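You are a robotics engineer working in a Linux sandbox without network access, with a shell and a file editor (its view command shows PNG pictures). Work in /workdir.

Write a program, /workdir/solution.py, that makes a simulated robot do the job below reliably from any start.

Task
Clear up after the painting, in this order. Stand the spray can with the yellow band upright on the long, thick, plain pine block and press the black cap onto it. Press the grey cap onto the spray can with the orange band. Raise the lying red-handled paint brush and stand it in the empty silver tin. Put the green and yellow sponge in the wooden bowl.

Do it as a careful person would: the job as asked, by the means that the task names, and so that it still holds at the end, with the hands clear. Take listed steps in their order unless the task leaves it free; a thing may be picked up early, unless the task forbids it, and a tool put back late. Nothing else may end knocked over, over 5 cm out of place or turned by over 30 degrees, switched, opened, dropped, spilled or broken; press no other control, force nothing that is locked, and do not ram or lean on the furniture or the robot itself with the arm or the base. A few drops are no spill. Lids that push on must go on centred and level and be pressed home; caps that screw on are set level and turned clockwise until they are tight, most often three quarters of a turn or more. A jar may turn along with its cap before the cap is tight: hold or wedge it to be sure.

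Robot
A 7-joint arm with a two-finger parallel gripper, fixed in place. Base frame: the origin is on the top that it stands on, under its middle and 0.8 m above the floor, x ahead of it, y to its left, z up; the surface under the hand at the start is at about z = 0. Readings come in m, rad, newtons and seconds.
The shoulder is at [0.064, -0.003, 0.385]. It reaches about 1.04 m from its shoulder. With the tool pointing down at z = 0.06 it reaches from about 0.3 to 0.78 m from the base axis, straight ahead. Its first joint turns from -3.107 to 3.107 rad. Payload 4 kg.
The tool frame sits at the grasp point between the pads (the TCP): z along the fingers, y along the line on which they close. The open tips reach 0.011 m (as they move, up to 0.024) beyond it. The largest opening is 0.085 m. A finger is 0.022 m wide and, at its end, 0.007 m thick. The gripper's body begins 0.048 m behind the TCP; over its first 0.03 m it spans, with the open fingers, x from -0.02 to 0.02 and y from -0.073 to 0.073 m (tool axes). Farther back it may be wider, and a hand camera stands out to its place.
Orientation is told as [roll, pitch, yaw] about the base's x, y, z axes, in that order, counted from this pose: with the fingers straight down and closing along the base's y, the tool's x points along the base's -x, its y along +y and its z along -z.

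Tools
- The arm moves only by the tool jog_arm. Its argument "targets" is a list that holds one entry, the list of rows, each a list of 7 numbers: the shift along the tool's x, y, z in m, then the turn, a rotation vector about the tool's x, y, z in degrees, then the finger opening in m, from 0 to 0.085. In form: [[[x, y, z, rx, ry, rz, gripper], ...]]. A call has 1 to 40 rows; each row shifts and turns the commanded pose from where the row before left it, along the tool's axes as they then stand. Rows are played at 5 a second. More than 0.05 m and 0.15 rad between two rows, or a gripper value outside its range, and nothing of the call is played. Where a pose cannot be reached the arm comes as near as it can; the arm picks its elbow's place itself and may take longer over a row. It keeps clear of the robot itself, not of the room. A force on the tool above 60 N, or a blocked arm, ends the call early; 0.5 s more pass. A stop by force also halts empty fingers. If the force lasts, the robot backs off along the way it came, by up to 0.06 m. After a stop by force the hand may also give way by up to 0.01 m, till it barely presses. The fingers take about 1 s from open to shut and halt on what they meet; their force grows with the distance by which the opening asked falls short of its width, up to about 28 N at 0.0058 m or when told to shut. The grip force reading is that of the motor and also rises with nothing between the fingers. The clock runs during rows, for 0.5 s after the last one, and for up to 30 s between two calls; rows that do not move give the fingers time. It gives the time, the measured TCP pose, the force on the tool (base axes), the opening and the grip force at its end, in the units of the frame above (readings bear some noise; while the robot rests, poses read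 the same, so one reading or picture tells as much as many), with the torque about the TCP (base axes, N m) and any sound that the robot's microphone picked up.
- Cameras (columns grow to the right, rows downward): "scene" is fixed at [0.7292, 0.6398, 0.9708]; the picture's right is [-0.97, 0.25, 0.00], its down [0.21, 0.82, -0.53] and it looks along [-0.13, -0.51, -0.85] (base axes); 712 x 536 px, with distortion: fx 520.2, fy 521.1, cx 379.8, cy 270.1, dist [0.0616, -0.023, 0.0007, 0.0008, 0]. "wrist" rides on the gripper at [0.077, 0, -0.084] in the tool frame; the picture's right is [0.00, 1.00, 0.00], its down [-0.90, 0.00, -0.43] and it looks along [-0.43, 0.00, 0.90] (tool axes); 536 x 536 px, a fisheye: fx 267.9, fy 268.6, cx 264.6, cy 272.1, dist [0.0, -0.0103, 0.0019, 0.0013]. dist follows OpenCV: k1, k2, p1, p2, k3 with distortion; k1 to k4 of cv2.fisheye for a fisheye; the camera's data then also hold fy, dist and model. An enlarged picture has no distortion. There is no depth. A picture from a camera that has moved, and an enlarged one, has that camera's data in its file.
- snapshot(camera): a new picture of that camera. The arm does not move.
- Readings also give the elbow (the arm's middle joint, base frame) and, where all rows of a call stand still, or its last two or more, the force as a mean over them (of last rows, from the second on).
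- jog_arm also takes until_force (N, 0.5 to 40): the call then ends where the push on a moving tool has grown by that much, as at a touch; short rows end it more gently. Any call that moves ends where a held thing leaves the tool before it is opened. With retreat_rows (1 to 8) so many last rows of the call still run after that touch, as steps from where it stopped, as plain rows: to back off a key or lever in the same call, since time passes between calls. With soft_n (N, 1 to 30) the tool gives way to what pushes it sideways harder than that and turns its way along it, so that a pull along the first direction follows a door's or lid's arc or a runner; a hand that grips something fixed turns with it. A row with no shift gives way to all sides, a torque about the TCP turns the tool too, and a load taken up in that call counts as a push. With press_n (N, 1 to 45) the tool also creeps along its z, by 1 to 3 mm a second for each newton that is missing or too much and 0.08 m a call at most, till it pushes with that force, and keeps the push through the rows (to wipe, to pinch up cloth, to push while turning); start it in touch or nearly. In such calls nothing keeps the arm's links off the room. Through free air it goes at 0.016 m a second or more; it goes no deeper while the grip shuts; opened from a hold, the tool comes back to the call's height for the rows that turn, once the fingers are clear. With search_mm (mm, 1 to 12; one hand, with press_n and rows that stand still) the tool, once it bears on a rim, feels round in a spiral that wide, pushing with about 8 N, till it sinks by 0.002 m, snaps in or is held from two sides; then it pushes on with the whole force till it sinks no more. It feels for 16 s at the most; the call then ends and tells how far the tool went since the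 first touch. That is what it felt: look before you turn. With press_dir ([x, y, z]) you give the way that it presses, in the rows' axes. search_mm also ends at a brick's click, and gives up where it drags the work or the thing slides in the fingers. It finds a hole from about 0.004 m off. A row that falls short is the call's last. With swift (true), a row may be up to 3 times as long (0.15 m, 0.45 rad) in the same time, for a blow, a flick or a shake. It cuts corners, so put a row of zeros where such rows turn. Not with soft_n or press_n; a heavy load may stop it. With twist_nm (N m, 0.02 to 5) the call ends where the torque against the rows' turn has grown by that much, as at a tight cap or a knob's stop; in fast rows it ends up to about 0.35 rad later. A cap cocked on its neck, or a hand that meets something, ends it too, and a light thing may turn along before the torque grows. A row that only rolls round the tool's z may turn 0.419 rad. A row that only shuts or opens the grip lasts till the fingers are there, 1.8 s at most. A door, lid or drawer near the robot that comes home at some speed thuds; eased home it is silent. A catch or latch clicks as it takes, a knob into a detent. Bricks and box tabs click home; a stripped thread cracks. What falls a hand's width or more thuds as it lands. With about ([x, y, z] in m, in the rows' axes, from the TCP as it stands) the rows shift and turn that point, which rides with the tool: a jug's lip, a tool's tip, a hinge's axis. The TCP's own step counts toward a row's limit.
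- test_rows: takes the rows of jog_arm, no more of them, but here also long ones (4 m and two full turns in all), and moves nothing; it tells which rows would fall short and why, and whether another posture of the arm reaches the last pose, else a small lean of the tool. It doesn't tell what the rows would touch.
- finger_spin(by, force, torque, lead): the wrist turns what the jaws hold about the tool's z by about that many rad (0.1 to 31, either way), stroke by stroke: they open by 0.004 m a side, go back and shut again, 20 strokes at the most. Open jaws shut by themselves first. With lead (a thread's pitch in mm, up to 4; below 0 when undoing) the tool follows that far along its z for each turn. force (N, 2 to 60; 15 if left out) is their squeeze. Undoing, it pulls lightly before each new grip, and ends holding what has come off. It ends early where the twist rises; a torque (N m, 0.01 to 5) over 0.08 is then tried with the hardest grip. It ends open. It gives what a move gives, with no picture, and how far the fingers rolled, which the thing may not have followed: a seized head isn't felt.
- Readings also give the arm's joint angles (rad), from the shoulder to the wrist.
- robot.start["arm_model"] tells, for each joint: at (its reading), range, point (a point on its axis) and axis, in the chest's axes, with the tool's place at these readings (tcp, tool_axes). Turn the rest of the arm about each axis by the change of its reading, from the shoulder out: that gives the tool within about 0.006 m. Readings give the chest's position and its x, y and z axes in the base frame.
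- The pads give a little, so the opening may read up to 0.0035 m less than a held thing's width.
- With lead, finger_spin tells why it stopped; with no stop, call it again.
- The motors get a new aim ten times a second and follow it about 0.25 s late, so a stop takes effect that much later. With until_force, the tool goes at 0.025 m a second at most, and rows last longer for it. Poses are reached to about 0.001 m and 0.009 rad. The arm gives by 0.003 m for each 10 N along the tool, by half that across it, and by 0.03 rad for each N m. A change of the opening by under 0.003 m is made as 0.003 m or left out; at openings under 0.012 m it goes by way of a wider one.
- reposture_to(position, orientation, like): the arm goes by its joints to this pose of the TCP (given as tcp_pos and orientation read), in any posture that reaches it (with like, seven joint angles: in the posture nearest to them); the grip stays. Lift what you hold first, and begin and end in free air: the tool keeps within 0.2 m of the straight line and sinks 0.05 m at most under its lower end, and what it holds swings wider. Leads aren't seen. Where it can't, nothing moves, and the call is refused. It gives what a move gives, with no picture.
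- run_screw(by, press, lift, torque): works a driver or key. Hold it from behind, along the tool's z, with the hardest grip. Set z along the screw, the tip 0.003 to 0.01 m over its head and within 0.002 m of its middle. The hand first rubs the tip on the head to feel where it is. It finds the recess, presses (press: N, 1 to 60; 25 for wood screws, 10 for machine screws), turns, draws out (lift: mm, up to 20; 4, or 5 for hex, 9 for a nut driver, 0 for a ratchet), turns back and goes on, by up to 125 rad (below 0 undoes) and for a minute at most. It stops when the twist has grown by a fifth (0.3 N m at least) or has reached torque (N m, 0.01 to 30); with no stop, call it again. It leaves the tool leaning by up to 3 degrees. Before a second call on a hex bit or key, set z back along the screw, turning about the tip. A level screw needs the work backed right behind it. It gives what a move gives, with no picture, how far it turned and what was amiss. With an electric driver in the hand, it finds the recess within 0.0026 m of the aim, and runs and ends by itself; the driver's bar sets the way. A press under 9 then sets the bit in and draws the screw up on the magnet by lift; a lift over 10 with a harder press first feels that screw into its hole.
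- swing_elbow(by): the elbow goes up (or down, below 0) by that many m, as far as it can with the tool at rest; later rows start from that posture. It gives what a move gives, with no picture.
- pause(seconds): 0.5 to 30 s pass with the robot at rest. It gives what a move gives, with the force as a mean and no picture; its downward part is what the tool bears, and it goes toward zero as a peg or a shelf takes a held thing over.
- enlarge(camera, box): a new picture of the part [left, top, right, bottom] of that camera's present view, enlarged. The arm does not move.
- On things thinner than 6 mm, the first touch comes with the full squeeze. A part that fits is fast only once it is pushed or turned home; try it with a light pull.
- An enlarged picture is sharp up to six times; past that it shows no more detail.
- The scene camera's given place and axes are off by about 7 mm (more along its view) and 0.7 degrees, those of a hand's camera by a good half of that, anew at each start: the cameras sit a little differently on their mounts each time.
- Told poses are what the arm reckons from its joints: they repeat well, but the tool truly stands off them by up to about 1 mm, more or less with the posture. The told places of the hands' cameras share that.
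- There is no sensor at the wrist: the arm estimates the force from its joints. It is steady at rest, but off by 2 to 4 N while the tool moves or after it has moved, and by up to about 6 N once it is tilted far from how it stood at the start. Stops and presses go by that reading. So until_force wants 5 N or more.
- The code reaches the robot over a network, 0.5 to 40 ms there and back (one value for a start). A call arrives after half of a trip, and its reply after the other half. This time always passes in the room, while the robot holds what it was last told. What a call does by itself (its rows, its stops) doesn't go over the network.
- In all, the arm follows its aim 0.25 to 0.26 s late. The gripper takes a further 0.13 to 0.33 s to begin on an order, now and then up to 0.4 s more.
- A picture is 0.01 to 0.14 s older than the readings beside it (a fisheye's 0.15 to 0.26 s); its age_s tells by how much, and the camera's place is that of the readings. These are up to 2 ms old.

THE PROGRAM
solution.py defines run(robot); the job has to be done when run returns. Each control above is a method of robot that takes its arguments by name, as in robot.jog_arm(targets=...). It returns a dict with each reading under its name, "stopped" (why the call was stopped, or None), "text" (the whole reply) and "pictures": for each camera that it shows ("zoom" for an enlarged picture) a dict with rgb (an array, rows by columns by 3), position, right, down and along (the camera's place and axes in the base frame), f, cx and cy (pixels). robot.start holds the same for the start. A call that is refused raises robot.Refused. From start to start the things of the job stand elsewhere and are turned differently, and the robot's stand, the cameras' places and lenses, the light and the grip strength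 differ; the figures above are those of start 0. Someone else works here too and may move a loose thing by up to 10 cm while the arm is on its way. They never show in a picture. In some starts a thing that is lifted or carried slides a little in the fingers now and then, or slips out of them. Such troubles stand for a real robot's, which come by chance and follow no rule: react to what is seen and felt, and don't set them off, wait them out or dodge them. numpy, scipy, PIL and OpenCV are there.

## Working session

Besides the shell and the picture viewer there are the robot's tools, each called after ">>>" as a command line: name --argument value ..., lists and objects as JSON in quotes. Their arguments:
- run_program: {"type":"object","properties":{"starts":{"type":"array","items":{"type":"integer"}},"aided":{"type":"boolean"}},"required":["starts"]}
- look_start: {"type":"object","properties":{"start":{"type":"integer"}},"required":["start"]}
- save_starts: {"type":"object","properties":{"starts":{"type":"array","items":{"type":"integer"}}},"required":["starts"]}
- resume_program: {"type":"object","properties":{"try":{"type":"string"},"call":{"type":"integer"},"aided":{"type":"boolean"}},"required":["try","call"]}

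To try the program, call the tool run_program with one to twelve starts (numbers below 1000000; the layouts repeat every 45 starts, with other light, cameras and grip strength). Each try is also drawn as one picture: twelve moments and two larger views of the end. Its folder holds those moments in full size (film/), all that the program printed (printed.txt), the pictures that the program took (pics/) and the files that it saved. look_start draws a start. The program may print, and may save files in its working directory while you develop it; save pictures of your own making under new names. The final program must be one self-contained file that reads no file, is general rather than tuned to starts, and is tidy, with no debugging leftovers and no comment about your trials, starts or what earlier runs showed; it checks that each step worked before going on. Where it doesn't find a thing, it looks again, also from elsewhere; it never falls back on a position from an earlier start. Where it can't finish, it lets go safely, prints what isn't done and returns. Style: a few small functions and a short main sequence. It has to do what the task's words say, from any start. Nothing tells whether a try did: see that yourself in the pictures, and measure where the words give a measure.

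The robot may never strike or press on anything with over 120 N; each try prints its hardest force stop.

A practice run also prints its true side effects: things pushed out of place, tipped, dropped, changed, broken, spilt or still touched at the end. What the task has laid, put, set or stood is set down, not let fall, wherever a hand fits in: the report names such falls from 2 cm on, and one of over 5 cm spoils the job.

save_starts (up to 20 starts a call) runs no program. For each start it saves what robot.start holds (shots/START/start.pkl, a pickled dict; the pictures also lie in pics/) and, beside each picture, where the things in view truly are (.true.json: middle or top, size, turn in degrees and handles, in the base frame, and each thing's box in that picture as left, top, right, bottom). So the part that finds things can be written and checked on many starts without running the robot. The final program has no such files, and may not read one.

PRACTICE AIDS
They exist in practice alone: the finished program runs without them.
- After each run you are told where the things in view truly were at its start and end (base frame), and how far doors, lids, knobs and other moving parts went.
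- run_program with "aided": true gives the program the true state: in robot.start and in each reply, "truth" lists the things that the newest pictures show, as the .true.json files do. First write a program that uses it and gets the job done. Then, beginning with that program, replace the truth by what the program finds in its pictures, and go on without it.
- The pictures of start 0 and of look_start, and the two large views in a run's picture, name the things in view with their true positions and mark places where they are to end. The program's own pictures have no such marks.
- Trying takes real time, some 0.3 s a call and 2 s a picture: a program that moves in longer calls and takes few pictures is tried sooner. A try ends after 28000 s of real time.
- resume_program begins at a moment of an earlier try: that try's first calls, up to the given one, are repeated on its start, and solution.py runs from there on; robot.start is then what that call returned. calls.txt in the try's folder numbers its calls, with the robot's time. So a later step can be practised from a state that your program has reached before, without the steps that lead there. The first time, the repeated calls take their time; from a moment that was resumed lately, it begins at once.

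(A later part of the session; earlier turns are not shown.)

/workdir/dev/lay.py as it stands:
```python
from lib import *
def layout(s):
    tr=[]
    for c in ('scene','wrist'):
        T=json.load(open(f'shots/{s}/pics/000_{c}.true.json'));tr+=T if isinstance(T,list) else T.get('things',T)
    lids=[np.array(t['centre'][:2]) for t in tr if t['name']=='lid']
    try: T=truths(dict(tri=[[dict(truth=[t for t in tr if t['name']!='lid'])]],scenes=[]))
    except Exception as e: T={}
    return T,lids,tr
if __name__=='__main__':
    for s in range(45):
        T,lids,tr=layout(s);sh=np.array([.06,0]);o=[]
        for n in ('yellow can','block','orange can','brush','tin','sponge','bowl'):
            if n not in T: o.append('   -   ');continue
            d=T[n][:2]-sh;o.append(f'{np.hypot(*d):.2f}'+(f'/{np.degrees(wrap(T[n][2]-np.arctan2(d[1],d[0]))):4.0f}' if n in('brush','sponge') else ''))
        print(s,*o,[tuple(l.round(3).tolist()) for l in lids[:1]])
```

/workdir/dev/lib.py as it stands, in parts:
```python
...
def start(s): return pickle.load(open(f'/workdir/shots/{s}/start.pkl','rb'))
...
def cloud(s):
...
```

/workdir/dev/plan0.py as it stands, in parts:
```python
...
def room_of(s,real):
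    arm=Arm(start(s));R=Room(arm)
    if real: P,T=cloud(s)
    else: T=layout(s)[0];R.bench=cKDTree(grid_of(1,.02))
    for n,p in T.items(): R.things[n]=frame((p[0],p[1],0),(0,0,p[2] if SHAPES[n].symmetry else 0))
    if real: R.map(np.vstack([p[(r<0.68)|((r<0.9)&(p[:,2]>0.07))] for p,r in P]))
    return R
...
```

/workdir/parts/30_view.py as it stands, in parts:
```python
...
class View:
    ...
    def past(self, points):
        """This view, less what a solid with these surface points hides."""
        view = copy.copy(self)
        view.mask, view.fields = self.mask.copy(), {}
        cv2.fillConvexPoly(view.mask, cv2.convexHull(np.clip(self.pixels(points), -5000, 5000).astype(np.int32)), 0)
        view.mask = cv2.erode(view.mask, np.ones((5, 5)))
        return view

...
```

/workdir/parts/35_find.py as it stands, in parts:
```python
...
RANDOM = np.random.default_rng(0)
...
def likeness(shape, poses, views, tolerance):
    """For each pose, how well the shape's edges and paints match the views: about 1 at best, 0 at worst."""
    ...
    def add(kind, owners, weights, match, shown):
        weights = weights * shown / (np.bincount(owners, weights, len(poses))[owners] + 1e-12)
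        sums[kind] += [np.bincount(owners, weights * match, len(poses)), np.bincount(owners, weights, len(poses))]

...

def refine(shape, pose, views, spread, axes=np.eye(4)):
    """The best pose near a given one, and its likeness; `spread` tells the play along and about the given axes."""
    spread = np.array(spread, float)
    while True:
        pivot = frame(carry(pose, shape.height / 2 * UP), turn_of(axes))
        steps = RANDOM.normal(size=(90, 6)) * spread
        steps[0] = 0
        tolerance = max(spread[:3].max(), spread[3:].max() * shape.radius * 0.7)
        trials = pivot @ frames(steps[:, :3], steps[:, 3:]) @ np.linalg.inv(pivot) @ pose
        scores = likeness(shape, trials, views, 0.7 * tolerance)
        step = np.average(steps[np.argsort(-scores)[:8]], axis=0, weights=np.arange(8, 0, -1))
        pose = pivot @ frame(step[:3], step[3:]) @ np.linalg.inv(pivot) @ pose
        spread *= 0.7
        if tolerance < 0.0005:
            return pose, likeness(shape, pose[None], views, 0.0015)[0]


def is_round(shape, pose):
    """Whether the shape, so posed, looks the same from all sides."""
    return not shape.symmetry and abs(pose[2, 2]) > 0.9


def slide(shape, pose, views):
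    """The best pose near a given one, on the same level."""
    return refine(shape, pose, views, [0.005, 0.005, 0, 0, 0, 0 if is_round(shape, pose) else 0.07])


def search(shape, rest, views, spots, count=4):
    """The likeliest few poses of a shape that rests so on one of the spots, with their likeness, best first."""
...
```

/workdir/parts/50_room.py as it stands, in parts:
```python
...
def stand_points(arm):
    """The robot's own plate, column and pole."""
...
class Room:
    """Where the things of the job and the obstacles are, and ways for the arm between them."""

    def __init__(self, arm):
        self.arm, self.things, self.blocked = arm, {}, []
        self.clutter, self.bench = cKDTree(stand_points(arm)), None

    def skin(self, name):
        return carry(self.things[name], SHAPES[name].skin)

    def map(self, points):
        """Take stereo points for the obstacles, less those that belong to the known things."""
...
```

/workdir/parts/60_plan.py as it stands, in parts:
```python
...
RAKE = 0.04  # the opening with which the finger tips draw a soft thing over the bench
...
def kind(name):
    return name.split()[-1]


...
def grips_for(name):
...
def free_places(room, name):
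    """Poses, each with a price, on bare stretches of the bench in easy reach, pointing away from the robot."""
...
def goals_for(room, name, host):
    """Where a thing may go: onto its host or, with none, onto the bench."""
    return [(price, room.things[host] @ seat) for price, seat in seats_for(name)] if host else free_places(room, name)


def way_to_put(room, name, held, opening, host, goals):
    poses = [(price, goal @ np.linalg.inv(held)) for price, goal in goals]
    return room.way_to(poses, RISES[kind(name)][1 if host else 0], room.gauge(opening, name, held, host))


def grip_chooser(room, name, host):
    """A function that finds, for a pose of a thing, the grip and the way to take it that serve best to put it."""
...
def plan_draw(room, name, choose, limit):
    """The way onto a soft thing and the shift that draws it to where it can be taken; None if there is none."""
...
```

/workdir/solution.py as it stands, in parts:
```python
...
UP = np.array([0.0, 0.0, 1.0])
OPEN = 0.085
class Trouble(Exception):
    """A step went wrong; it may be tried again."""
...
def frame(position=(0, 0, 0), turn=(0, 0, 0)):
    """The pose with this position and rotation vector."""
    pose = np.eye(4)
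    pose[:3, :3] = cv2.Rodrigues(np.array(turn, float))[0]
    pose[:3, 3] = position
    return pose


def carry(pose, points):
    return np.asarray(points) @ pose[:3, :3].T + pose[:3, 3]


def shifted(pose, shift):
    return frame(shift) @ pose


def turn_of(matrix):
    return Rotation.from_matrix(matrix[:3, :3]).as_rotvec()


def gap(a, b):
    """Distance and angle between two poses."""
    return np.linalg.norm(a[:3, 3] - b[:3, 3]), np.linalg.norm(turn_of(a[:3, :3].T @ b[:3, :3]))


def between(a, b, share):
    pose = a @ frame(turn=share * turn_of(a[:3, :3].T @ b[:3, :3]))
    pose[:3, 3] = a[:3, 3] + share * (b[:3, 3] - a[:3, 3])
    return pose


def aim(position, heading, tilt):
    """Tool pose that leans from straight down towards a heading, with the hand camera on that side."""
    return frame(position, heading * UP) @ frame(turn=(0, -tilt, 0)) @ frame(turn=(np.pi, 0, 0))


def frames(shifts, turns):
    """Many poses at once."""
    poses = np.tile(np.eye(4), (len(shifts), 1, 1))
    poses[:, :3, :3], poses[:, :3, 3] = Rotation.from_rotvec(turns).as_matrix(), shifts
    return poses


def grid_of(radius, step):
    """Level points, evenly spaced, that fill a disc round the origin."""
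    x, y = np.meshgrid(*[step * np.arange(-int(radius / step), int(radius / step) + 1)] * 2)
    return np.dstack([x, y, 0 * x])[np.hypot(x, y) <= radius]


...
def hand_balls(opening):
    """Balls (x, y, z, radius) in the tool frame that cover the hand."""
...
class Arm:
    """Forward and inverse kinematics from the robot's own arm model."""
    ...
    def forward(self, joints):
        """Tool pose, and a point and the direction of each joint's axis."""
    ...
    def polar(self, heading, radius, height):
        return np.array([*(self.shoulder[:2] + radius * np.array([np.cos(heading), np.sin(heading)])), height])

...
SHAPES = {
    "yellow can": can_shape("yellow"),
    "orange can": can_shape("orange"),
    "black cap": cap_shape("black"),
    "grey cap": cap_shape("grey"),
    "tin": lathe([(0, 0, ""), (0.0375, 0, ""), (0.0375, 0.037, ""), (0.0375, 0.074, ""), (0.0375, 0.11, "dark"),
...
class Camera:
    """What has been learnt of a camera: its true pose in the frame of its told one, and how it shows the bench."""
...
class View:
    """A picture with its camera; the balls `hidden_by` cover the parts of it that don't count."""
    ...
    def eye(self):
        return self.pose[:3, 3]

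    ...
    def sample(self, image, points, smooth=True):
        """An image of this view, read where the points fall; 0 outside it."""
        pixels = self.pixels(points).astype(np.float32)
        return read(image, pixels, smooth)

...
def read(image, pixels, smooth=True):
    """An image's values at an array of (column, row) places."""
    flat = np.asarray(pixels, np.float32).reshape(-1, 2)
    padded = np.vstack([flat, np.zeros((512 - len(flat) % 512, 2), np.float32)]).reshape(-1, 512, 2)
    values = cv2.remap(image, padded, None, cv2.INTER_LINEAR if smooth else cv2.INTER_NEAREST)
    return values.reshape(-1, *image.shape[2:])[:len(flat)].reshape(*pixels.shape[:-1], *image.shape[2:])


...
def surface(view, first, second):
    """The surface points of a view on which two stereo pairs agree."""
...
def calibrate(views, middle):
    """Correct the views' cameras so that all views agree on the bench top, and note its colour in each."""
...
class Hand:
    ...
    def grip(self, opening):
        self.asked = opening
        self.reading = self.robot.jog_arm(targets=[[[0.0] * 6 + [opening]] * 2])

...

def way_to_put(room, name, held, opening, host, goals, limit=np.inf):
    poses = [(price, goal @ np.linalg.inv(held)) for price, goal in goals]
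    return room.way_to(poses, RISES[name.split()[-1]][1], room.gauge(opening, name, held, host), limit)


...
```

```bash
cd /workdir && python - <<'E'
p='parts/35_find.py';s=open(p).read()
a=s.index("def refine(");b=s.index("def is_round(")
s=s[:a]+'''def refine(shape, pose, views, spread, pivot=None):
    """The best pose near a given one, and its likeness. `spread` tells the play along and about the pivot's axes."""
    spread, count = np.array(spread, float), 60 * np.count_nonzero(spread)
    while True:
        axes = frame(carry(pose, shape.height / 2 * UP)) if pivot is None else pivot
        steps = RANDOM.normal(size=(count, 6)) * spread
        steps[0] = 0
        tolerance = max(spread[:3].max(), spread[3:].max() * shape.radius * 0.7)
        trials = axes @ frames(steps[:, :3], steps[:, 3:]) @ np.linalg.inv(axes) @ pose
        scores = likeness(shape, trials, views, min(0.7 * tolerance, 0.006))
        step = np.average(steps[np.argsort(-scores)[:8]], axis=0, weights=np.arange(8, 0, -1))
        pose = axes @ frame(step[:3], step[3:]) @ np.linalg.inv(axes) @ pose
        spread *= 0.7
        if tolerance < 0.0005:
            return pose, likeness(shape, pose[None], views, 0.0015)[0]


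'''+s[b:]
s=s.replace("60 * np.count_nonzero(spread)","40 * np.count_nonzero(spread)")
open(p,'w').write(s)
p='parts/50_room.py';s=open(p).read()
s=s.replace('''    def __init__(self, arm):
        self.arm, self.things, self.blocked = arm, {}, []
''','''    def __init__(self, arm, scene):
        self.arm, self.things, self.unsure, self.blocked = arm, {}, set(SHAPES), []
        self.middle = scene["position"] - scene["along"] * scene["position"][2] / scene["along"][2]
''')
open(p,'w').write(s)
p='parts/60_plan.py';s=open(p).read()
s=s.replace('''def way_to_put(room, name, held, opening, host, goals):''','''def way_to_put(room, name, held, opening, host, goals, limit=np.inf):''').replace("room.gauge(opening, name, held, host))","room.gauge(opening, name, held, host), limit)")
open(p,'w').write(s)
E
sed -i "s/R=Room(arm)/R=Room(arm,start(s)['pictures']['scene'])/" dev/plan0.py
cat > parts/40_hand.py <<'E'


# ---------------------------------------------------------------- driving the robot

FINGERS_DOWN = np.diag([-1.0, 1.0, -1.0])


class Hand:
    """The robot's controls in terms of poses. It keeps the last readings, the poses by which it came down (`trail`),
    and what it holds (`load`), with that thing's pose in the tool frame (`held`) and the grip on it."""

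    def __init__(self, robot):
        self.robot, self.reading, self.arm = robot, robot.start, Arm(robot.start)
        self.cameras = {name: Camera(np.eye(4), np.zeros(3)) for name in ("wrist", "scene")}
        self.asked, self.trail = OPEN, []
        self.load = self.held = self.grip = None

    @property
    def joints(self):
        return np.array(self.reading["joint angles"])

    @property
    def pose(self):
        turn = Rotation.from_euler("xyz", self.reading["orientation"]).as_matrix() @ FINGERS_DOWN
        return frame(self.reading["tcp_pos"], turn_of(turn))

    @property
    def opening(self):
        return self.reading["opening"]

    def holds(self):
        return self.reading["grasp_force"] > 2 and self.opening > 0.008

    def look(self, cameras=("wrist", "scene")):
        self.reading = self.robot.pause(seconds=0.5)
        balls = self.arm.balls(self.joints, hand_balls(self.opening))
        return [View(self.robot.snapshot(camera=name)["pictures"][name], self.cameras[name], balls) for name in cameras]

    def fingers(self, opening):
        self.asked = opening
        self.reading = self.robot.jog_arm(targets=[[[0.0] * 6 + [opening]] * 2])

    def jog(self, goal, pace=0.03, **options):
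        """Go straight to a pose at `pace` m a row; returns why the call was stopped, if it was."""
        begin = self.pose
        distance, angle = gap(begin, goal)
        count = min(int(max(distance / pace, angle / 0.09)) + 1, 40)
        poses = [between(begin, goal, share) for share in np.linspace(0, 1, count + 1)]
        steps = [np.linalg.inv(a) @ b for a, b in zip(poses, poses[1:])]
        rows = [[*step[:3, 3].tolist(), *np.degrees(turn_of(step)).tolist(), self.asked] for step in steps]
        self.reading = self.robot.jog_arm(targets=[rows], **options)
        return self.reading["stopped"]

    def check(self):
        """Raise a Trouble if the last move was stopped or the load is gone."""
        if self.reading["stopped"]:
            raise Trouble(self.reading["stopped"])
        if self.load and not self.holds():
            raise Trouble("it slipped out of the fingers")

    def swing(self, joints):
        """Go to a posture along a straight line in joint space, piece by piece."""
        pieces = int(np.abs(joints - self.joints).max() / 0.7) + 1
        for posture in np.linspace(self.joints, joints, pieces + 1)[1:]:
            pose = self.arm.forward(posture)[0]
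            angles = Rotation.from_matrix(pose[:3, :3] @ FINGERS_DOWN).as_euler("xyz")
            try:
                self.reading = self.robot.reposture_to(position=pose[:3, 3].tolist(), orientation=angles.tolist(),
                                                       like=posture.tolist())
            except self.robot.Refused:
                self.jog(pose)
            self.check()

    def back_out(self):
        """Go back up the way that the hand came down."""
        while self.trail:
            self.jog(self.trail[-1], pace=0.008)
            self.check()
            self.trail.pop()
E
cat > parts/70_look.py <<'E'


# ---------------------------------------------------------------- looking round

# Look-outs for the hand camera: heading from the scene's middle, radius, height, and the tool's own heading and tilt.
STATIONS = [(0.05, 0.4, 0.5, -1.3, 1.5), (0.1, 0.54, 0.49, 0, 1.2), (-0.15, 0.42, 0.4, -0.6, 0.35),
            (-0.55, 0.4, 0.42, -0.5, 0.45), (-0.4, 0.68, 0.3, 0, 0.9), (0, 0.7, 0.3, 0, 0.9), (0.4, 0.7, 0.3, 0, 0.8),
            (0.8, 0.66, 0.3, 0, 0.7), (0.3, 0.38, 0.4, 0.4, 0.25), (0.8, 0.38, 0.4, 0, 0.25)]
STEREO = [frame((-0.04, side, -0.019)) for side in (0.045, -0.045)]
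SURE, FOUND = 0.5, 0.33  # likenesses
# How far each kind of thing may settle, along and about the base's axes, once it is let go.
PLAY = {"can": [0.005, 0.005, 0, 0, 0, 0], "cap": [0.004, 0.004, 0.004, 0, 0, 0],
        "brush": [0.012, 0.012, 0.003, 0.2, 0.2, 0.3], "sponge": [0.008, 0.008, 0.005, 0.15, 0.15, 0.2]}


def travel(hand, room, joints):
    route = room.route(hand.joints, joints, room.gauge(hand.opening, hand.load, hand.held))
    if not route:
        raise Trouble("no clear way for the arm")
    for posture in route:
        hand.swing(posture)


def visit(hand, room, pose, beside=()):
    """Take the empty hand to a pose if it is well clear there and at the steps `beside` it; tells whether it did."""
    postures = [room.arm.postures(pose @ step)[:1] for step in (np.eye(4), *beside)]
    gauge = room.gauge(hand.opening)
    route = all(postures) and gauge(np.vstack(postures)).min() > 0.035 and room.route(hand.joints, postures[0][0], gauge)
    for posture in route or ():
        hand.swing(posture)
    return bool(route)


def tour(hand, room):
    """Go round the look-outs, and yield the tool's pose at each."""
    for turn, radius, height, yaw, tilt in STATIONS:
        heading = room.arm.heading(room.middle) + turn
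        pose = aim(room.arm.polar(heading, radius, height), heading + yaw, tilt)
        if visit(hand, room, pose, STEREO):
            yield pose


def vantages(hand, room, name):
    """Go to one place after another from which the hand camera sees where a thing was last, and yield there."""
    middle = room.skin(name).mean(0)
    poses = [aim(middle, room.arm.heading(middle) + turn, tilt) @ frame((0, 0, -0.2))
             for turn in np.arange(-2, 2.1, 0.5) for tilt in (0.3, 0.6, 0.9)]
    seen = []
    for pose in sorted(poses, key=lambda pose: np.dot(gap(pose, hand.pose), (3, 1))):
        if len(seen) < 3 and all(gap(pose, other)[0] > 0.1 for other in seen) and visit(hand, room, pose):
            seen.append(pose)
            yield


def rests(name):
    """The ways in which a thing may lie on the bench: as it stood, or as it may have fallen."""
    height = SHAPES[name].height
    fallen = {"can": frame((-height / 2, 0, 0.033), (0, np.pi / 2, 0)), "sponge": frame(height * UP, (np.pi, 0, 0))}
    return [np.eye(4)] + [fallen[kind(name)]] * (kind(name) in fallen) if kind(name) in fallen else [np.eye(4)]


def open_spots(room, name, middle, radius):
    """Spots of the bench round a middle that no other known thing covers."""
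    spots = middle * [1, 1, 0] + grid_of(radius, 0.01)
    others = [room.skin(other) for other in room.things if other != name and other not in room.unsure]
    others = np.vstack([stand_points(room.arm)] + [skin for skin in others if skin[:, 2].min() < 0.01])
    return spots[cKDTree(others[:, :2]).query(spots[:, :2])[0] > 0.02]


def survey(hand, room):
    """Tour the look-outs, calibrate the cameras, map the obstacles and find the things."""
    views, clouds = [], []

    def points():
        placed = [(carry(view.pose, cloud), np.linalg.norm(cloud, axis=1)) for view, cloud in zip(views, clouds)]
        return np.vstack([cloud[reach < np.where(cloud[:, 2] > 0.07, 0.9, 0.68)] for cloud, reach in placed])

    for pose in tour(hand, room):
        triple = hand.look(["wrist"])
        for step in STEREO:
            hand.jog(pose @ step)
            triple += hand.look(["wrist"])
        views.append(triple[0])
        clouds.append(surface(*triple))
        room.map(points())
    views += hand.look(["scene"])
    calibrate(views, room.middle)
    spots = open_spots(room, None, room.middle, 0.75)
    found = [(score, name, pose) for name in SHAPES for pose, score in search(SHAPES[name], np.eye(4), views, spots)]
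    for score, name, pose in sorted(found, key=lambda item: -item[0]):
        if score > FOUND and name in room.unsure and all(gap(pose, other)[0] > 0.03 for other in room.things.values()):
            room.things[name] = pose
            room.unsure.remove(name)
    room.map(points())


def best_on_bench(room, name, views, middle, radius):
    spots = open_spots(room, name, middle, radius)
    return max((search(SHAPES[name], rest, views, spots, 2)[0] for rest in rests(name)), key=lambda item: item[1])


def find_again(hand, room, name):
    """Look for a thing where it was last, from several sides, and then all over the bench."""
    views, score = [], 0
    hand.fingers(OPEN)
    for _ in vantages(hand, room, name) if name in room.things else ():
        views += hand.look()
        pose, score = room.things[name], 0
        if pose[2, 3] > 0.005 and kind(name) in PLAY:
            pose, score = refine(SHAPES[name], pose, views, PLAY[kind(name)])
        if score < SURE:
            pose, score = max((pose, score), best_on_bench(room, name, views, pose[:3, 3], 0.2), key=lambda item: item[1])
        if score > SURE:
            break
    if score < FOUND:
        views = [hand.look(["wrist"])[0] for _ in tour(hand, room)] + hand.look(["scene"])
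        pose, score = best_on_bench(room, name, views, room.middle, 0.75)
    if score < FOUND:
        raise Trouble(f"the {name} is nowhere to be seen")
    room.things[name] = pose
    room.unsure.discard(name)


def follow_load(hand, views):
    """Note how the thing in the hand has slid or swung between the pads."""
    shape, tool = SHAPES[hand.load], hand.pose
    before = likeness(shape, (tool @ hand.held)[None], views, 0.0015)[0]
    pose, score = max((refine(shape, tool @ hand.held, views, size * np.array([0.004, 0, 0.004, 0, 0.05, 0]), tool)
                       for size in (1, 4)), key=lambda item: item[1])
    if score > max(FOUND, before + 0.04):
        hand.held = np.linalg.inv(tool) @ pose


def follow_thing(room, name, views):
    """Bring a resting thing's pose up to date; raises a Trouble if its place is in view but empty."""
    shape, last = SHAPES[name], room.things[name]
    pose, score = slide(shape, last, views)
    if score < SURE:
        rest = shifted(last, -last[:3, 3] * [1, 1, 0])
        other, likeness_there = search(shape, rest, views, open_spots(room, name, last[:3, 3], 0.14), 2)[0]
        if likeness_there > max(FOUND, score + 0.08):
            pose, score = other, likeness_there
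    shown = [view.sample(view.mask, carry(pose, shape.skin), False).mean() for view in views]
    if score > FOUND and (shown[0] > 0.3 or gap(pose, last)[0] > 0.006):
        room.things[name] = pose
    if score < 0.22 and max(shown) > 0.7:
        room.unsure.add(name)
        raise Trouble(f"the {name} isn't where it was")


def watch(hand, room, name):
    """Look at what the hand holds and at the thing that it is heading for."""
    views = hand.look()
    hand.check()
    if hand.load:
        follow_load(hand, views)
        views = [view.past(carry(hand.pose @ hand.held, SHAPES[hand.load].skin)) for view in views]
    if name:
        follow_thing(room, name, views)
E
cat > parts/80_act.py <<'E'


# ---------------------------------------------------------------- handling

def close_in(hand, room, target, way, stops, wanted):
    """Go down a way, looking at the target at each stop. `wanted()` gives the tool's last pose as then known."""
    for stop in stops:
        for _ in range(3):
            goal = shifted(wanted(), stop)
            if hand.jog(goal, until_force=9) or gap(hand.pose, goal)[0] > 0.01:
                room.blocked.append(way.pose)
                raise Trouble(hand.reading["stopped"] or "the hand fell short")
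            watch(hand, room, target)
            if np.any(np.greater(gap(wanted(), way.pose), (0.015, 0.2))):
                raise Trouble("things have moved")
            if np.all(np.less(gap(hand.pose, shifted(wanted(), stop)), (0.003, 0.05))):
                break
        hand.trail.append(hand.pose)


def reach_for(hand, room, name, way, opening, stops):
    """Bring the empty hand down a way to a thing; returns the way's last pose, corrected for where the thing is."""
    relative = np.linalg.inv(room.things[name]) @ way.pose
    travel(hand, room, way.top)
    hand.fingers(opening)
    close_in(hand, room, name, way, stops, lambda: room.things[name] @ relative)
    return room.things[name] @ relative


def take(hand, room, name, grip, way):
    reach_for(hand, room, name, way, grip.taking, way.stops)
    hand.fingers(grip.holding)
    if not hand.holds() or abs(hand.opening - grip.width) > 0.007:
        hand.fingers(grip.taking)
        room.unsure.add(name)
        raise Trouble("the fingers missed it")
    hand.load, hand.held, hand.grip = name, np.linalg.inv(grip.pose), grip
    hand.back_out()
    watch(hand, room, None)


def draw(hand, room, name, way, shift):
    """Draw a soft thing over the bench under the finger tips."""
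    pose = reach_for(hand, room, name, way, RAKE, way.stops[:-1])
    hand.trail = [shifted(pose, shift + 0.1 * UP)]
    room.things[name] = shifted(room.things[name], shift)
    room.unsure.add(name)
    for goal in (pose, shifted(pose, shift)):
        hand.jog(goal, pace=0.007, until_force=15)
        hand.check()
    hand.back_out()


def press_home(hand):
    """Push the held cap down, a little at a time, until it snaps on; then ease off."""
    for _ in range(24):
        if "snap" in str(hand.reading.get("heard")) or hand.reading["ft_force"][2] > 48:
            break
        hand.jog(shifted(hand.pose, -0.0015 * UP))
    snapped = "snap" in str(hand.reading.get("heard"))
    hand.jog(shifted(hand.pose, max(hand.reading["ft_force"][2] - 3, 0) / 3300 * UP))
    if not snapped:
        raise Trouble("it didn't snap on")


def let_go(hand, room):
    room.things[hand.load] = hand.pose @ hand.held
    room.unsure.add(hand.load)
    hand.load = hand.held = None
    hand.fingers(hand.grip.leaving)
    hand.back_out()


def put(hand, room, host, limit):
    """Set the held thing down on its host or, if there is no good way to that, on a free place of the bench."""
    name = hand.load
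    way = host and way_to_put(room, name, hand.held, hand.grip.leaving, host, goals_for(room, name, host), limit)
    if not way:
        host, way = None, way_to_put(room, name, hand.held, hand.grip.leaving, None, free_places(room, name))
    if not way:
        raise Trouble("no way to put it down")
    seat = np.linalg.inv(room.things.get(host, np.eye(4))) @ way.pose @ hand.held

    def wanted():
        return room.things.get(host, np.eye(4)) @ seat @ np.linalg.inv(hand.held)

    travel(hand, room, way.top)
    close_in(hand, room, host, way, way.stops[:-1], wanted)
    hand.jog(shifted(wanted(), -0.006 * UP), pace=0.0015, until_force=6)
    if gap(hand.pose, wanted())[0] > 0.02 or not hand.holds():
        raise Trouble("it didn't come down to its place")
    if host and kind(name) == "cap":
        press_home(hand)
    let_go(hand, room)


def fetch(hand, room, name, host, limit):
    """Take a thing with a grip that serves to put it on its host or, failing that, bring it into easier reach."""
    choose = grip_chooser(room, name, host)
    if plan := choose(room.things[name], limit):
        take(hand, room, name, *plan)
    elif name == "sponge" and (plan := plan_draw(room, name, choose, limit)):
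        draw(hand, room, name, *plan)
    elif plan := grip_chooser(room, name, None)(room.things[name], limit):
        take(hand, room, name, *plan)
    else:
        raise Trouble("no way to take it")


def recover(hand, room):
    """After a trouble: note a lost load, and get back into free air."""
    for _ in range(4):
        try:
            hand.reading = hand.robot.pause(seconds=0.5)
            if hand.load and not hand.holds():
                let_go(hand, room)
            hand.back_out()
            return
        except Trouble as trouble:
            print(f"backing out: {trouble}")
    hand.trail = []
E
cat > parts/90_main.py <<'E'


# ---------------------------------------------------------------- the job

STEPS = [("yellow can", "block"), ("black cap", "yellow can"), ("grey cap", "orange can"), ("brush", "tin"),
         ("sponge", "bowl")]
# Where the middle of each kind of thing belongs in the frame of its host, and how far it may be off.
HOMES = {"can": ((0, 0, 0.128), (0.068, 0.015, 0.01)), "cap": ((0, 0, 0.173), (0.012, 0.012, 0.012)),
         "brush": ((0, 0, 0.11), (0.04, 0.04, 0.025)), "sponge": ((0, 0, 0.04), (0.04, 0.04, 0.025))}


def is_home(room, name, host):
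    middle = carry(np.linalg.inv(room.things[host]) @ room.things[name], SHAPES[name].height / 2 * UP)
    place, leeway = HOMES[kind(name)]
    return bool(np.all(np.abs(middle - place) < leeway))


def bring_home(hand, room, name, host):
    """Get a thing to its host, trying again after each trouble; tells whether it has been seen there."""
    for attempt in range(12):
        try:
            if not hand.load:
                for thing in room.unsure & {name, host}:
                    find_again(hand, room, thing)
                if is_home(room, name, host):
                    return True
                fetch(hand, room, name, host, 3.5 + 0.5 * attempt)
            if hand.load:
                put(hand, room, None if host in room.unsure else host, 3.5 + 0.5 * attempt)
        except Trouble as trouble:
            print(f"{name}: {trouble}")
            recover(hand, room)
    return False


def run(robot):
    hand = Hand(robot)
    room = Room(hand.arm, robot.start["pictures"]["scene"])
    survey(hand, room)
    for name, host in STEPS:
        if not bring_home(hand, room, name, host):
            print(f"not done: {name} to {host}")
E
cat > dev/harness.py <<'E'


import pickle as _pk,time as _tm
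_N={'black spray paint can':'yellow can','gray primer spray can':'orange can','pine offcut':'block','paint brush':'brush','brush tin':'tin','sponge':'sponge','wooden candy bowl':'bowl'}
class _Spy:
    def __init__(s,r): s.r=r;s.start=r.start;s.Refused=r.Refused;s.truth=[];s.n=0;s.t=0;s.f=open('log.txt','w');s.looks=[];s.pic=0;s.seen={}
    def log(s,*a): print(f'[{s.n} {s.t:.0f}s p{s.pic}]',*a,file=s.f,flush=True)
    def __getattr__(s,k):
        def f(**kw):
            try: v=getattr(s.r,k)(**kw)
            except s.Refused as e: s.log('REFUSED',k,np.round(kw.get('like',0),2),str(e)[:150]);raise
            s.n+=1;s.t=v.get('time',s.t)
            if k=='snapshot':
                s.pic+=1
                if kw['camera']=='wrist': s.truth=[]
                s.truth=s.truth+(v.get('truth') or [])
            if v.get('stopped') or v.get('heard'): s.log(k,'STOP',v.get('stopped'),'HEARD',v.get('heard'),np.round(v['ft_force'],1),np.round(v['tcp_pos'],4),v['opening'])
            return v
        return f
def _err(name,pose):
    c=carry(pose,SHAPES[name].height/2*UP);T=[t for t in _S.truth if _N.get(t['name'])==name or (t['name']=='lid' and 'cap' in name)]
    if not T: return f'at {np.round(c,3)}'
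    t=min(T,key=lambda t:np.linalg.norm(c-t['centre']));return f'err {np.round((c-t["centre"])*1e3,1)}'
def _wrap(n,before=None,after=None):
    f=globals()[n]
    def g(*a,**k):
        if before: before(*a,**k)
        r=f(*a,**k)
        if after: after(r,*a,**k)
        return r
    globals()[n]=g
def _pack(v): return dict(rgb=cv2.imencode('.png',v.rgb)[1],mask=cv2.imencode('.png',v.mask)[1],told=v.told,focal=v.focal,centre=v.centre,fisheye=v.fisheye,dist=v.dist,fix=v.camera.fix,bench=v.camera.bench)
def _keep(what,name,pose,views,**k):
    with open('looks.pkl','ab') as f: _pk.dump(dict(what=what,name=name,pose=pose,views=[_pack(v) for v in views],truth=_S.truth,tool=_H[0].pose,opening=_H[0].opening,n=_S.n,**k),f)
_H=[];_G=[]
def _sc(name,pose,views): return '/'.join(f'{likeness(SHAPES[name],pose[None],V,0.0015)[0]:.2f}' for V in [views]+[[v] for v in views[-2:]])+' shown '+'/'.join(f'{v.sample(v.mask,carry(pose,SHAPES[name].skin),False).mean():.1f}' for v in views[-2:])
_wrap('follow_thing',lambda room,name,views:_keep('thing',name,room.things[name],views),lambda r,room,name,views:_S.log('  thing',name,_sc(name,room.things[name],views),_err(name,room.things[name])))
def _fl(r,hand,views):
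    d=hand.held@hand.grip.pose;_S.log('  load',hand.load,_sc(hand.load,hand.pose@hand.held,views),_err(hand.load,hand.pose@hand.held),'slid',np.round(d[[0,2],3]*1e3),round(turn_of(d)[1],2),round(hand.opening,4),hand.reading['grasp_force'])
_wrap('follow_load',lambda hand,views:_keep('load',hand.load,hand.pose@hand.held,views),_fl)
_look=Hand.look
def _lk(s,*a):
    v=_look(s,*a);_G[:]=(_G+v)[-2:];return v
Hand.look=_lk
def _fa(r,hand,room,name): _keep('again',name,room.things[name],_G);_S.log('found',name,_sc(name,room.things[name],_G),_err(name,room.things[name]),np.round(room.things[name][2,:3],2))
_wrap('find_again',lambda hand,room,name:_S.log('find_again',name),_fa)
_wrap('take',lambda hand,room,name,grip,way:_S.log('TAKE',name,'grip',[i for i,x in enumerate(grips_for(name)) if np.allclose(x.pose,grip.pose)],round(way.cost,2),np.round(way.end,2),np.round(way.stops[0],2)))
_wrap('draw',lambda hand,room,name,way,shift:_S.log('DRAW',np.round(shift,2)))
_wrap('close_in',lambda hand,room,target,way,stops,wanted:hand.load and _S.log('PUT',hand.load,target,round(way.cost,2),np.round(way.end,2),np.round(way.stops[0],2)))
_wrap('let_go',lambda hand,room:_S.log('let go',np.round(hand.pose[:3,3],4),np.round(hand.reading['ft_force'],1),hand.opening,np.round((hand.pose@hand.held)[:3,3],4)))
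_wrap('recover',lambda hand,room:_S.log('RECOVER',np.round(hand.pose[:3,3],3)))
_wrap('visit',None,lambda r,hand,room,pose,beside=():beside and not r and _S.log('skipped station',np.round(pose[:3,3],2)))
def _sv(r,hand,room):
    _S.log('survey',{n:np.round(p[:2,3],3).tolist() for n,p in room.things.items()},room.unsure,f'cpu {_tm.process_time():.0f}')
    _pk.dump(dict(things=room.things,clutter=room.clutter.data,bench=room.bench.data,cams={k:(c.fix,c.bench) for k,c in hand.cameras.items()},start={k:v for k,v in _S.start.items() if k!='pictures'},middle=room.middle),open('room.pkl','wb'))
_wrap('survey',lambda hand,room:_H.append(hand),_sv)
_wrap('calibrate',None,lambda r,views,middle:_keep('survey',None,middle,views))
_run=run;_print=print
def run(robot):
    global _S,print
    _S=_Spy(robot)
    def print(*a,**k):
        _print(*a,**k)
        if 'file' not in k: _S.log('>>',*a)
    _run(_S);_S.log('end',f'cpu {_tm.process_time():.0f}')
E
cat > dev/build.sh <<'E'
#!/bin/sh
cd /workdir; if [ "$1" = final ]; then cat parts/[0-9]*.py > solution.py; else cat parts/[0-9]*.py dev/harness.py > solution.py; fi
python -c "import solution" && python -m pyflakes solution.py 2>/dev/null; wc -l solution.py
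E
chmod +x dev/build.sh; dev/build.sh
```

```text
1296 solution.py
```

>>> run_program --starts '[0]' --aided true

```text
start 0: the program ran to its end; ended at 621 s after 472 calls; force stops 0; side effects: none; picture: runs/018_start0/film.png
truly, at the start (base frame, m): black spray paint can middle [0.699, 0.458, 0.089], turned 22.0 degrees; pine offcut middle [0.429, 0.397, 0.019], turned -43.0 degrees; gray primer spray can middle [0.465, 0.127, 0.089], turned 159.0 degrees; paint brush middle [0.64, 0.258, 0.008], turned -56.0 degrees; brush tin middle [1.057, 0.009, 0.055], turned 133.0 degrees; sponge middle [0.805, 0.29, 0.016]; wooden candy bowl middle [0.428, -0.138, 0.031], turned -44.0 degrees; lid middle [0.332, 0.092, 0.026], turned -135.0 degrees
truly, at the end (base frame, m): black spray paint can middle [0.432, 0.399, 0.127], turned 86.0 degrees; pine offcut middle [0.429, 0.397, 0.019], turned -43.0 degrees; gray primer spray can middle [0.464, 0.124, 0.089], turned 157.0 degrees; paint brush middle [1.061, 0.006, 0.114], turned -1.0 degrees; brush tin middle [1.057, 0.009, 0.055], turned 133.0 degrees; sponge middle [0.429, -0.138, 0.037]; wooden candy bowl middle [0.428, -0.138, 0.031], turned -44.0 degrees; lid middle [0.464, 0.124, 0.173], turned -62.0 degrees; front clamp handle middle [0.205, -0.131, 0.24], turned to -0.0 degrees (shut -288.0, open 3600.0); handscrew jaw middle [0.27, -0.216, 0.236], slid to -0.0 (shut -0.004, open 0.05); wooden handscrew clamp middle [0.332, -0.284, 0.236], turned -135.0 degrees; rear clamp handle middle [0.493, -0.265, 0.24], turned to -0.0 degrees (shut -288.0, open 3600.0); wood shavings middle [0.251, -0.24, 0.264], turned -131.0 degrees; wood shavings middle [0.268, -0.255, 0.265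], turned -129.0 degrees; wood shavings middle [0.241, -0.264, 0.265], turned -116.0 degrees; wood shavings middle [0.222, -0.283, 0.264], turned -131.0 degrees
truly, parts that move: paint cupboard door turns from 0 (shut) to 110 (open) degrees: 0 at the start, 0 to 0 on the way, 0 at the end; front clamp handle turns from -288 (shut) to 3600 (open) degrees: -0 at the start, -0 to -0 on the way, -0 at the end; rear clamp handle turns from -288 (shut) to 3600 (open) degrees: -0 at the start, -0 to -0 on the way, -0 at the end; handscrew jaw slides from -4 (shut) to 50 (open) mm: -0 at the start, -0 to -0 on the way, -0 at the end; shop light switch turns from -25 (shut) to 25 (open) degrees: 25 at the start, 25 to 25 on the way, 25 at the end
yellow can: the held thing left the tool; the commanded pose is now the measured one
```

```bash
cd /workdir && cut -c1-220 runs/018_start0/log.txt
```

```text
[35 44s p9] skipped station [ 0.42 -0.17  0.42]
[35 44s p9] skipped station [ 0.71 -0.19  0.3 ]
[84 94s p25] survey {'block': [0.431, 0.397], 'black cap': [0.334, 0.092], 'sponge': [0.805, 0.29], 'brush': [0.641, 0.259], 'bowl': [0.428, -0.139], 'grey cap': [0.404, 0.008], 'tin': [1.059, 0.008], 'orange can': [0.46
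[84 94s p25] TAKE yellow can grip [0] 0.14 [ 0.68  1.25  0.    1.57 -0.19 -0.89  0.06] [0.   0.   0.18]
[92 133s p27]   thing yellow can 0.49/0.48/0.43 shown 1.0/1.0 err [-1.  -0.1  0.5]
[96 135s p29]   thing yellow can 0.49/0.49/0.43 shown 1.0/1.0 err [ 1.4 -1.1  0.5]
[100 138s p31]   thing yellow can 0.48/0.47/0.43 shown 1.0/1.0 err [1.3 1.5 0.5]
[104 142s p33]   thing yellow can 0.46/0.45/0.41 shown 1.0/1.0 err [1.6 1.7 0.5]
[108 146s p35]   thing yellow can 0.43/0.41/0.40 shown 1.0/1.0 err [ 2.7 -0.8  0.5]
[112 148s p37]   thing yellow can 0.43/0.38/0.43 shown 1.0/0.9 err [-0.4  0.2  0.5]
[116 150s p39]   thing yellow can 0.43/0.42/0.39 shown 1.0/1.0 err [ 2.7 -0.4  0.5]
[120 155s p41]   thing yellow can 0.43/0.38/0.44 shown 1.0/1.0 err [ 2.1 -0.1  0.5]
[129 166s p43]   load yellow can 0.41/0.35/0.42 shown 0.9/0.8 err [ 1.3  1.2 -0.5] slid [0. 0.] -0.0 0.0653 27.7
[131 171s p43] reposture_to STOP the held thing left the tool; the commanded pose is now the measured one HEARD thud [ 0.3 -0.6 -2.4] [0.4918 0.4014 0.2502] 0.0425
[131 171s p43] >> yellow can: the held thing left the tool; the commanded pose is now the measured one
[131 171s p43] RECOVER [0.492 0.401 0.25 ]
[132 172s p43] let go [0.4918 0.4013 0.2492] [-0.1 -0.5 -2.4] 0.0 [0.501  0.401  0.1445]
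[133 174s p43] find_again yellow can
[152 203s p49] found yellow can 0.47/0.47/0.41 shown 1.0/1.0 err [2.2 0.6 0.5] [0. 0. 1.]
[152 203s p49] TAKE yellow can grip [0] 0.12 [ 0.61  1.23  0.    2.12  0.16 -1.41  0.04] [0.   0.   0.18]
[160 216s p51]   thing yellow can 0.48/0.49/0.41 shown 1.0/1.0 err [2.8 1.2 0.5]
[164 220s p53]   thing yellow can 0.50/0.53/0.42 shown 1.0/1.0 err [2.6 0.7 0.5]
[168 223s p55]   thing yellow can 0.48/0.48/0.42 shown 1.0/1.0 err [2.5 1.2 0.5]
[172 227s p57]   thing yellow can 0.42/0.39/0.41 shown 1.0/1.0 err [2.3 1.3 0.5]
[176 231s p59]   thing yellow can 0.43/0.39/0.42 shown 1.0/1.0 err [ 2.7 -0.1  0.5]
[185 242s p61]   load yellow can 0.38/0.33/0.38 shown 0.9/0.8 err [1.8 1.9 4.5] slid [0. 0.] -0.0 0.0653 27.7
[187 247s p61] PUT yellow can block 0.26 [ 0.35  1.13  0.    2.2   0.94 -1.31  0.16] [0.   0.   0.11]
[191 248s p63]   load yellow can 0.41/0.41/0.36 shown 0.9/0.8 err [-0.3  0.5 -4.9] slid [-9.  1.] -0.04 0.0653 27.8
[191 248s p63]   thing block 0.70/0.48/0.68 shown 0.2/0.9 err [ 1.6 -0.1  0. ]
[195 251s p65]   load yellow can 0.40/0.38/0.36 shown 0.9/0.8 err [-0.4  1.  -4.1] slid [-9.  1.] -0.04 0.0653 27.8
[195 251s p65]   thing block 0.66/0.43/0.68 shown 0.3/0.9 err [ 1.6 -0.1  0. ]
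[199 254s p67]   load yellow can 0.40/0.38/0.37 shown 0.9/0.8 err [-0.4 -0.1 -4.1] slid [-9.  1.] -0.04 0.0653 27.5
[199 254s p67]   thing block 0.66/0.43/0.67 shown 0.3/0.9 err [ 1.6 -0.1  0. ]
[203 258s p69]   load yellow can 0.39/0.39/0.35 shown 0.9/0.8 err [ 0.5  0.4 -4.8] slid [-9.  1.] -0.04 0.0653 27.7
[203 258s p69]   thing block 0.64/0.38/0.65 shown 0.2/0.8 err [ 1.6 -0.1  0. ]
[204 264s p69] let go [0.4299 0.3943 0.1487] [ 2.   0.2 -0.5] 0.0653 [0.4306 0.3974 0.0348]
[208 271s p69] find_again yellow can
[225 294s p75] found yellow can 0.42/0.39/0.39 shown 1.0/1.0 err [ 1.2  0.6 -2.7] [-0.  0.  1.]
[225 294s p75] TAKE black cap grip [0] 0.4 [ 0.32  0.89  0.    2.37  0.   -0.12 -0.85] [0.   0.   0.14]
[236 314s p77]   thing black cap 0.67/0.59/0.67 shown 1.0/1.0 err [ 1.4 -0.5  0. ]
[240 317s p79]   thing black cap 0.64/0.56/0.66 shown 1.0/0.9 err [ 1.3 -0.7  0. ]
[244 320s p81]   thing black cap 0.60/0.50/0.63 shown 1.0/0.7 err [ 0.7 -0.1  0. ]
[248 324s p83]   thing black cap 0.53/0.49/0.51 shown 1.0/0.4 err [-0.1 -1.4  0. ]
[256 334s p85]   load black cap 0.58/0.53/0.55 shown 0.8/0.5 err [-0.   0.3 -1.2] slid [0. 2.] -0.07 0.0653 27.7
[259 341s p85] PUT black cap yellow can 0.3 [ 0.82  0.7   0.    1.5   0.    0.88 -0.  ] [0.   0.   0.13]
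[263 343s p87]   load black cap 0.54/0.49/0.41 shown 0.8/0.2 err [-0.   0.3 -1. ] slid [0. 2.] -0.07 0.0653 27.5
[263 343s p87]   thing yellow can 0.41/0.25/0.43 shown 0.7/1.0 err [-0.8 -1.8 -2.7]
[267 347s p89]   load black cap 0.51/0.51/0.29 shown 0.8/0.1 err [ 0.4  0.3 -1. ] slid [0. 2.] -0.07 0.0653 27.7
[267 347s p89]   thing yellow can 0.33/0.24/0.35 shown 0.7/0.9 err [-0.3 -1.6 -2.7]
[271 351s p91]   load black cap 0.53/0.55/0.24 shown 0.8/0.1 err [-0.   0.4 -1.2] slid [0. 2.] -0.07 0.0653 27.6
[271 351s p91]   thing yellow can 0.31/0.27/0.30 shown 0.5/0.7 err [-0.3 -1.6 -2.7]
[272 359s p91] jog_arm STOP stopped in row 35: the force on the tool changed by as much as was asked; the commanded pose now lies on the row's line, as far along as the tool got HEARD None [ 1.5 -1.1  0. ] [0.431  0.3989
[279 364s p91] jog_arm STOP None HEARD snap [-0.3 -3.3 13. ] [0.4316 0.3991 0.2142] 0.0653
[280 365s p91] let go [0.4315 0.399  0.2142] [ 0.3 -2.3  8.2] 0.0653 [0.4319 0.3993 0.1835]
[284 372s p91] find_again black cap
[289 376s p93] found black cap 0.66/0.66/0.58 shown 1.0/1.0 err [ 0.7 -0.2 -3. ] [ 0. -0.  1.]
[289 376s p93] TAKE grey cap grip [0] 0.2 [ 0.02  0.88  0.    2.2  -0.    0.06 -1.07] [0.   0.   0.14]
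[296 383s p95]   thing grey cap 0.50/0.49/0.46 shown 1.0/1.0 err [ 0.4 -0.5  0. ]
[300 387s p97]   thing grey cap 0.51/0.52/0.43 shown 1.0/1.0 err [ 0.2 -0.4  0. ]
[304 390s p99]   thing grey cap 0.46/0.46/0.37 shown 1.0/0.8 err [ 0.  -0.2  0. ]
[308 394s p101]   thing grey cap 0.35/0.31/0.26 shown 1.0/0.5 err [-1.  -0.7  0. ]
[316 404s p103]   load grey cap 0.45/0.40/0.43 shown 0.8/0.5 err [0.3 0.  0. ] slid [0. 0.] 0.0 0.0653 27.5
[318 409s p103] PUT grey cap orange can 0.32 [ 0.3   0.59  0.    1.9   0.    0.66 -0.04] [0.   0.   0.13]
[322 410s p105]   load grey cap 0.49/0.43/0.45 shown 0.8/0.5 err [0.1 0.2 0.3] slid [0. 0.] 0.0 0.0653 26.9
[322 410s p105]   thing orange can 0.48/0.44/0.46 shown 0.9/1.0 err [-0.9 -1.9  0.5]
[326 414s p107]   load grey cap 0.51/0.48/0.44 shown 0.8/0.5 err [0.2 0.7 0.7] slid [0. 0.] 0.0 0.0653 27.3
[326 414s p107]   thing orange can 0.48/0.42/0.47 shown 0.8/1.0 err [-0.7 -1.7  0.5]
[330 418s p109]   load grey cap 0.51/0.48/0.43 shown 0.8/0.4 err [ 0.5 -0.   0. ] slid [0. 0.] 0.0 0.0653 27.6
[330 418s p109]   thing orange can 0.49/0.48/0.42 shown 0.6/0.9 err [-1.4 -1.5  0.5]
[331 427s p109] jog_arm STOP stopped in row 36: the force on the tool changed by as much as was asked; the commanded pose now lies on the row's line, as far along as the tool got HEARD None [ 0.2 -1.4  0.3] [0.4649 0.124
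[338 432s p109] jog_arm STOP None HEARD snap [-2.  -1.8 12.7] [0.4653 0.1248 0.1739] 0.0653
[339 432s p109] let go [0.465  0.1248 0.1737] [ 0.  -1.9  7.7] 0.0653 [0.4651 0.1248 0.1447]
[343 440s p109] find_again grey cap
[348 443s p111] found grey cap 0.70/0.70/0.61 shown 1.0/1.0 err [ 1.1  0.2 -2.1] [0. 0. 1.]
[348 443s p111] TAKE brush grip [3] 0.38 [0.58 1.19 0.   1.11 0.27 0.86 1.42] [0.   0.   0.12]
[356 454s p113]   thing brush 0.71/0.65/0.67 shown 1.0/0.8 err [ 0.8  1.4 -0.5]
[360 457s p115]   thing brush 0.69/0.65/0.64 shown 1.0/0.8 err [ 1.   1.2 -0.5]
[364 461s p117]   thing brush 0.67/0.62/0.63 shown 1.0/0.7 err [ 0.8  1.5 -0.5]
[368 464s p119]   thing brush 0.64/0.61/0.58 shown 1.0/0.7 err [ 1.1  1.2 -0.5]
[376 473s p121]   load brush 0.54/0.42/0.57 shown 0.7/0.7 err [-0.5  0.6 -0.3] slid [0. 0.] -0.0 0.0253 28.0
[379 481s p121] PUT brush tin 0.54 [ 0.01  1.55  0.    0.64 -0.03 -0.42  0.03] [-0.14 -0.    0.15]
[383 483s p123]   load brush 0.44/0.38/0.44 shown 0.7/0.9 err [3.1 0.  1.1] slid [-2.  3.] 0.03 0.024 28.0
[383 483s p123]   thing tin 0.47/0.07/0.47 shown 0.0/1.0 err [ 1.6 -0.6  0. ]
[387 488s p125]   load brush 0.40/0.37/0.39 shown 0.7/0.9 err [2.6 0.4 0.7] slid [-1.  2.] -0.03 0.024 27.6
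[387 488s p125]   thing tin 0.45/0.07/0.45 shown 0.0/1.0 err [ 1.6 -0.6  0. ]
[391 490s p127]   load brush 0.38/0.33/0.38 shown 0.7/0.8 err [ 2.7 -0.5  1.2] slid [-1.  2.] -0.03 0.024 28.4
[391 490s p127]   thing tin 0.46/0.13/0.46 shown 0.1/1.0 err [ 1.6 -0.6  0. ]
[395 495s p129]   load brush 0.38/0.35/0.36 shown 0.7/0.8 err [2.4 0.5 1.3] slid [-1.  2.] -0.03 0.024 27.9
[395 495s p129]   thing tin 0.41/0.23/0.42 shown 0.3/0.9 err [ 2.5 -1.9  0. ]
[399 500s p131]   load brush 0.35/0.33/0.33 shown 0.7/0.8 err [3.  0.  0.9] slid [-1.  2.] -0.03 0.024 27.8
[399 500s p131]   thing tin 0.28/0.12/0.29 shown 0.4/0.8 err [ 2.5 -1.9  0. ]
[400 509s p131] let go [1.0413 0.0062 0.1544] [ 2.1 -2.2  3.4] 0.024 [1.0706 0.0061 0.1157]
[405 520s p131] find_again brush
[412 529s p133] found brush 0.36/0.33/0.36 shown 1.0/1.0 err [ 7.6 -5.3  2.9] [-1.    0.07 -0.04]
[412 529s p133] TAKE sponge grip [1] 0.48 [0.51 1.36 0.   0.78 0.55 0.7  2.  ] [0.   0.   0.13]
[423 550s p135]   thing sponge 0.63/0.57/0.58 shown 1.0/0.7 err [0.2 1.6 0. ]
[427 553s p137]   thing sponge 0.60/0.59/0.48 shown 1.0/0.6 err [-0.5  1.   0. ]
[431 556s p139]   thing sponge 0.60/0.59/0.47 shown 1.0/0.5 err [-0.3  0.8  0. ]
[435 560s p141]   thing sponge 0.51/0.44/0.53 shown 1.0/0.6 err [1.2 0.3 0. ]
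[443 571s p143]   load sponge 0.47/0.39/0.48 shown 0.7/0.5 err [ 3.2 -0.9 -1.9] slid [0. 9.] -0.04 0.046 5.2
[446 579s p143] PUT sponge bowl 0.7 [-0.06  0.98  0.    1.73  0.48  0.81  0.44] [0.05 0.05 0.12]
[450 581s p145]   load sponge 0.31/0.32/0.22 shown 0.7/0.3 err [-1.8 -1.7 -1.8] slid [0. 9.] -0.04 0.046 5.1
[450 581s p145]   thing bowl 0.55/0.44/0.52 shown 0.5/0.7 err [-0.3 -1.7 -1. ]
[454 585s p147]   load sponge 0.32/0.34/0.19 shown 0.7/0.2 err [-1.7 -2.  -2.2] slid [0. 9.] -0.04 0.046 5.6
[454 585s p147]   thing bowl 0.52/0.44/0.47 shown 0.6/0.6 err [-0.4 -1.5 -1. ]
[458 589s p149]   load sponge 0.30/0.32/0.19 shown 0.7/0.2 err [-2.1 -1.5 -2. ] slid [0. 9.] -0.04 0.046 5.0
[458 589s p149]   thing bowl 0.51/0.46/0.44 shown 0.7/0.5 err [-0.1 -1.4 -1. ]
[459 598s p149] let go [ 0.441  -0.1278  0.0486] [0.6 0.8 2.7] 0.0465 [ 0.4286 -0.1402  0.0111]
[463 606s p149] find_again sponge
[472 621s p151] found sponge 0.60/0.65/0.46 shown 1.0/0.9 err [ 2.8 -3.  -6. ] [0.17 0.21 0.96]
[472 621s p151] end cpu 93
```

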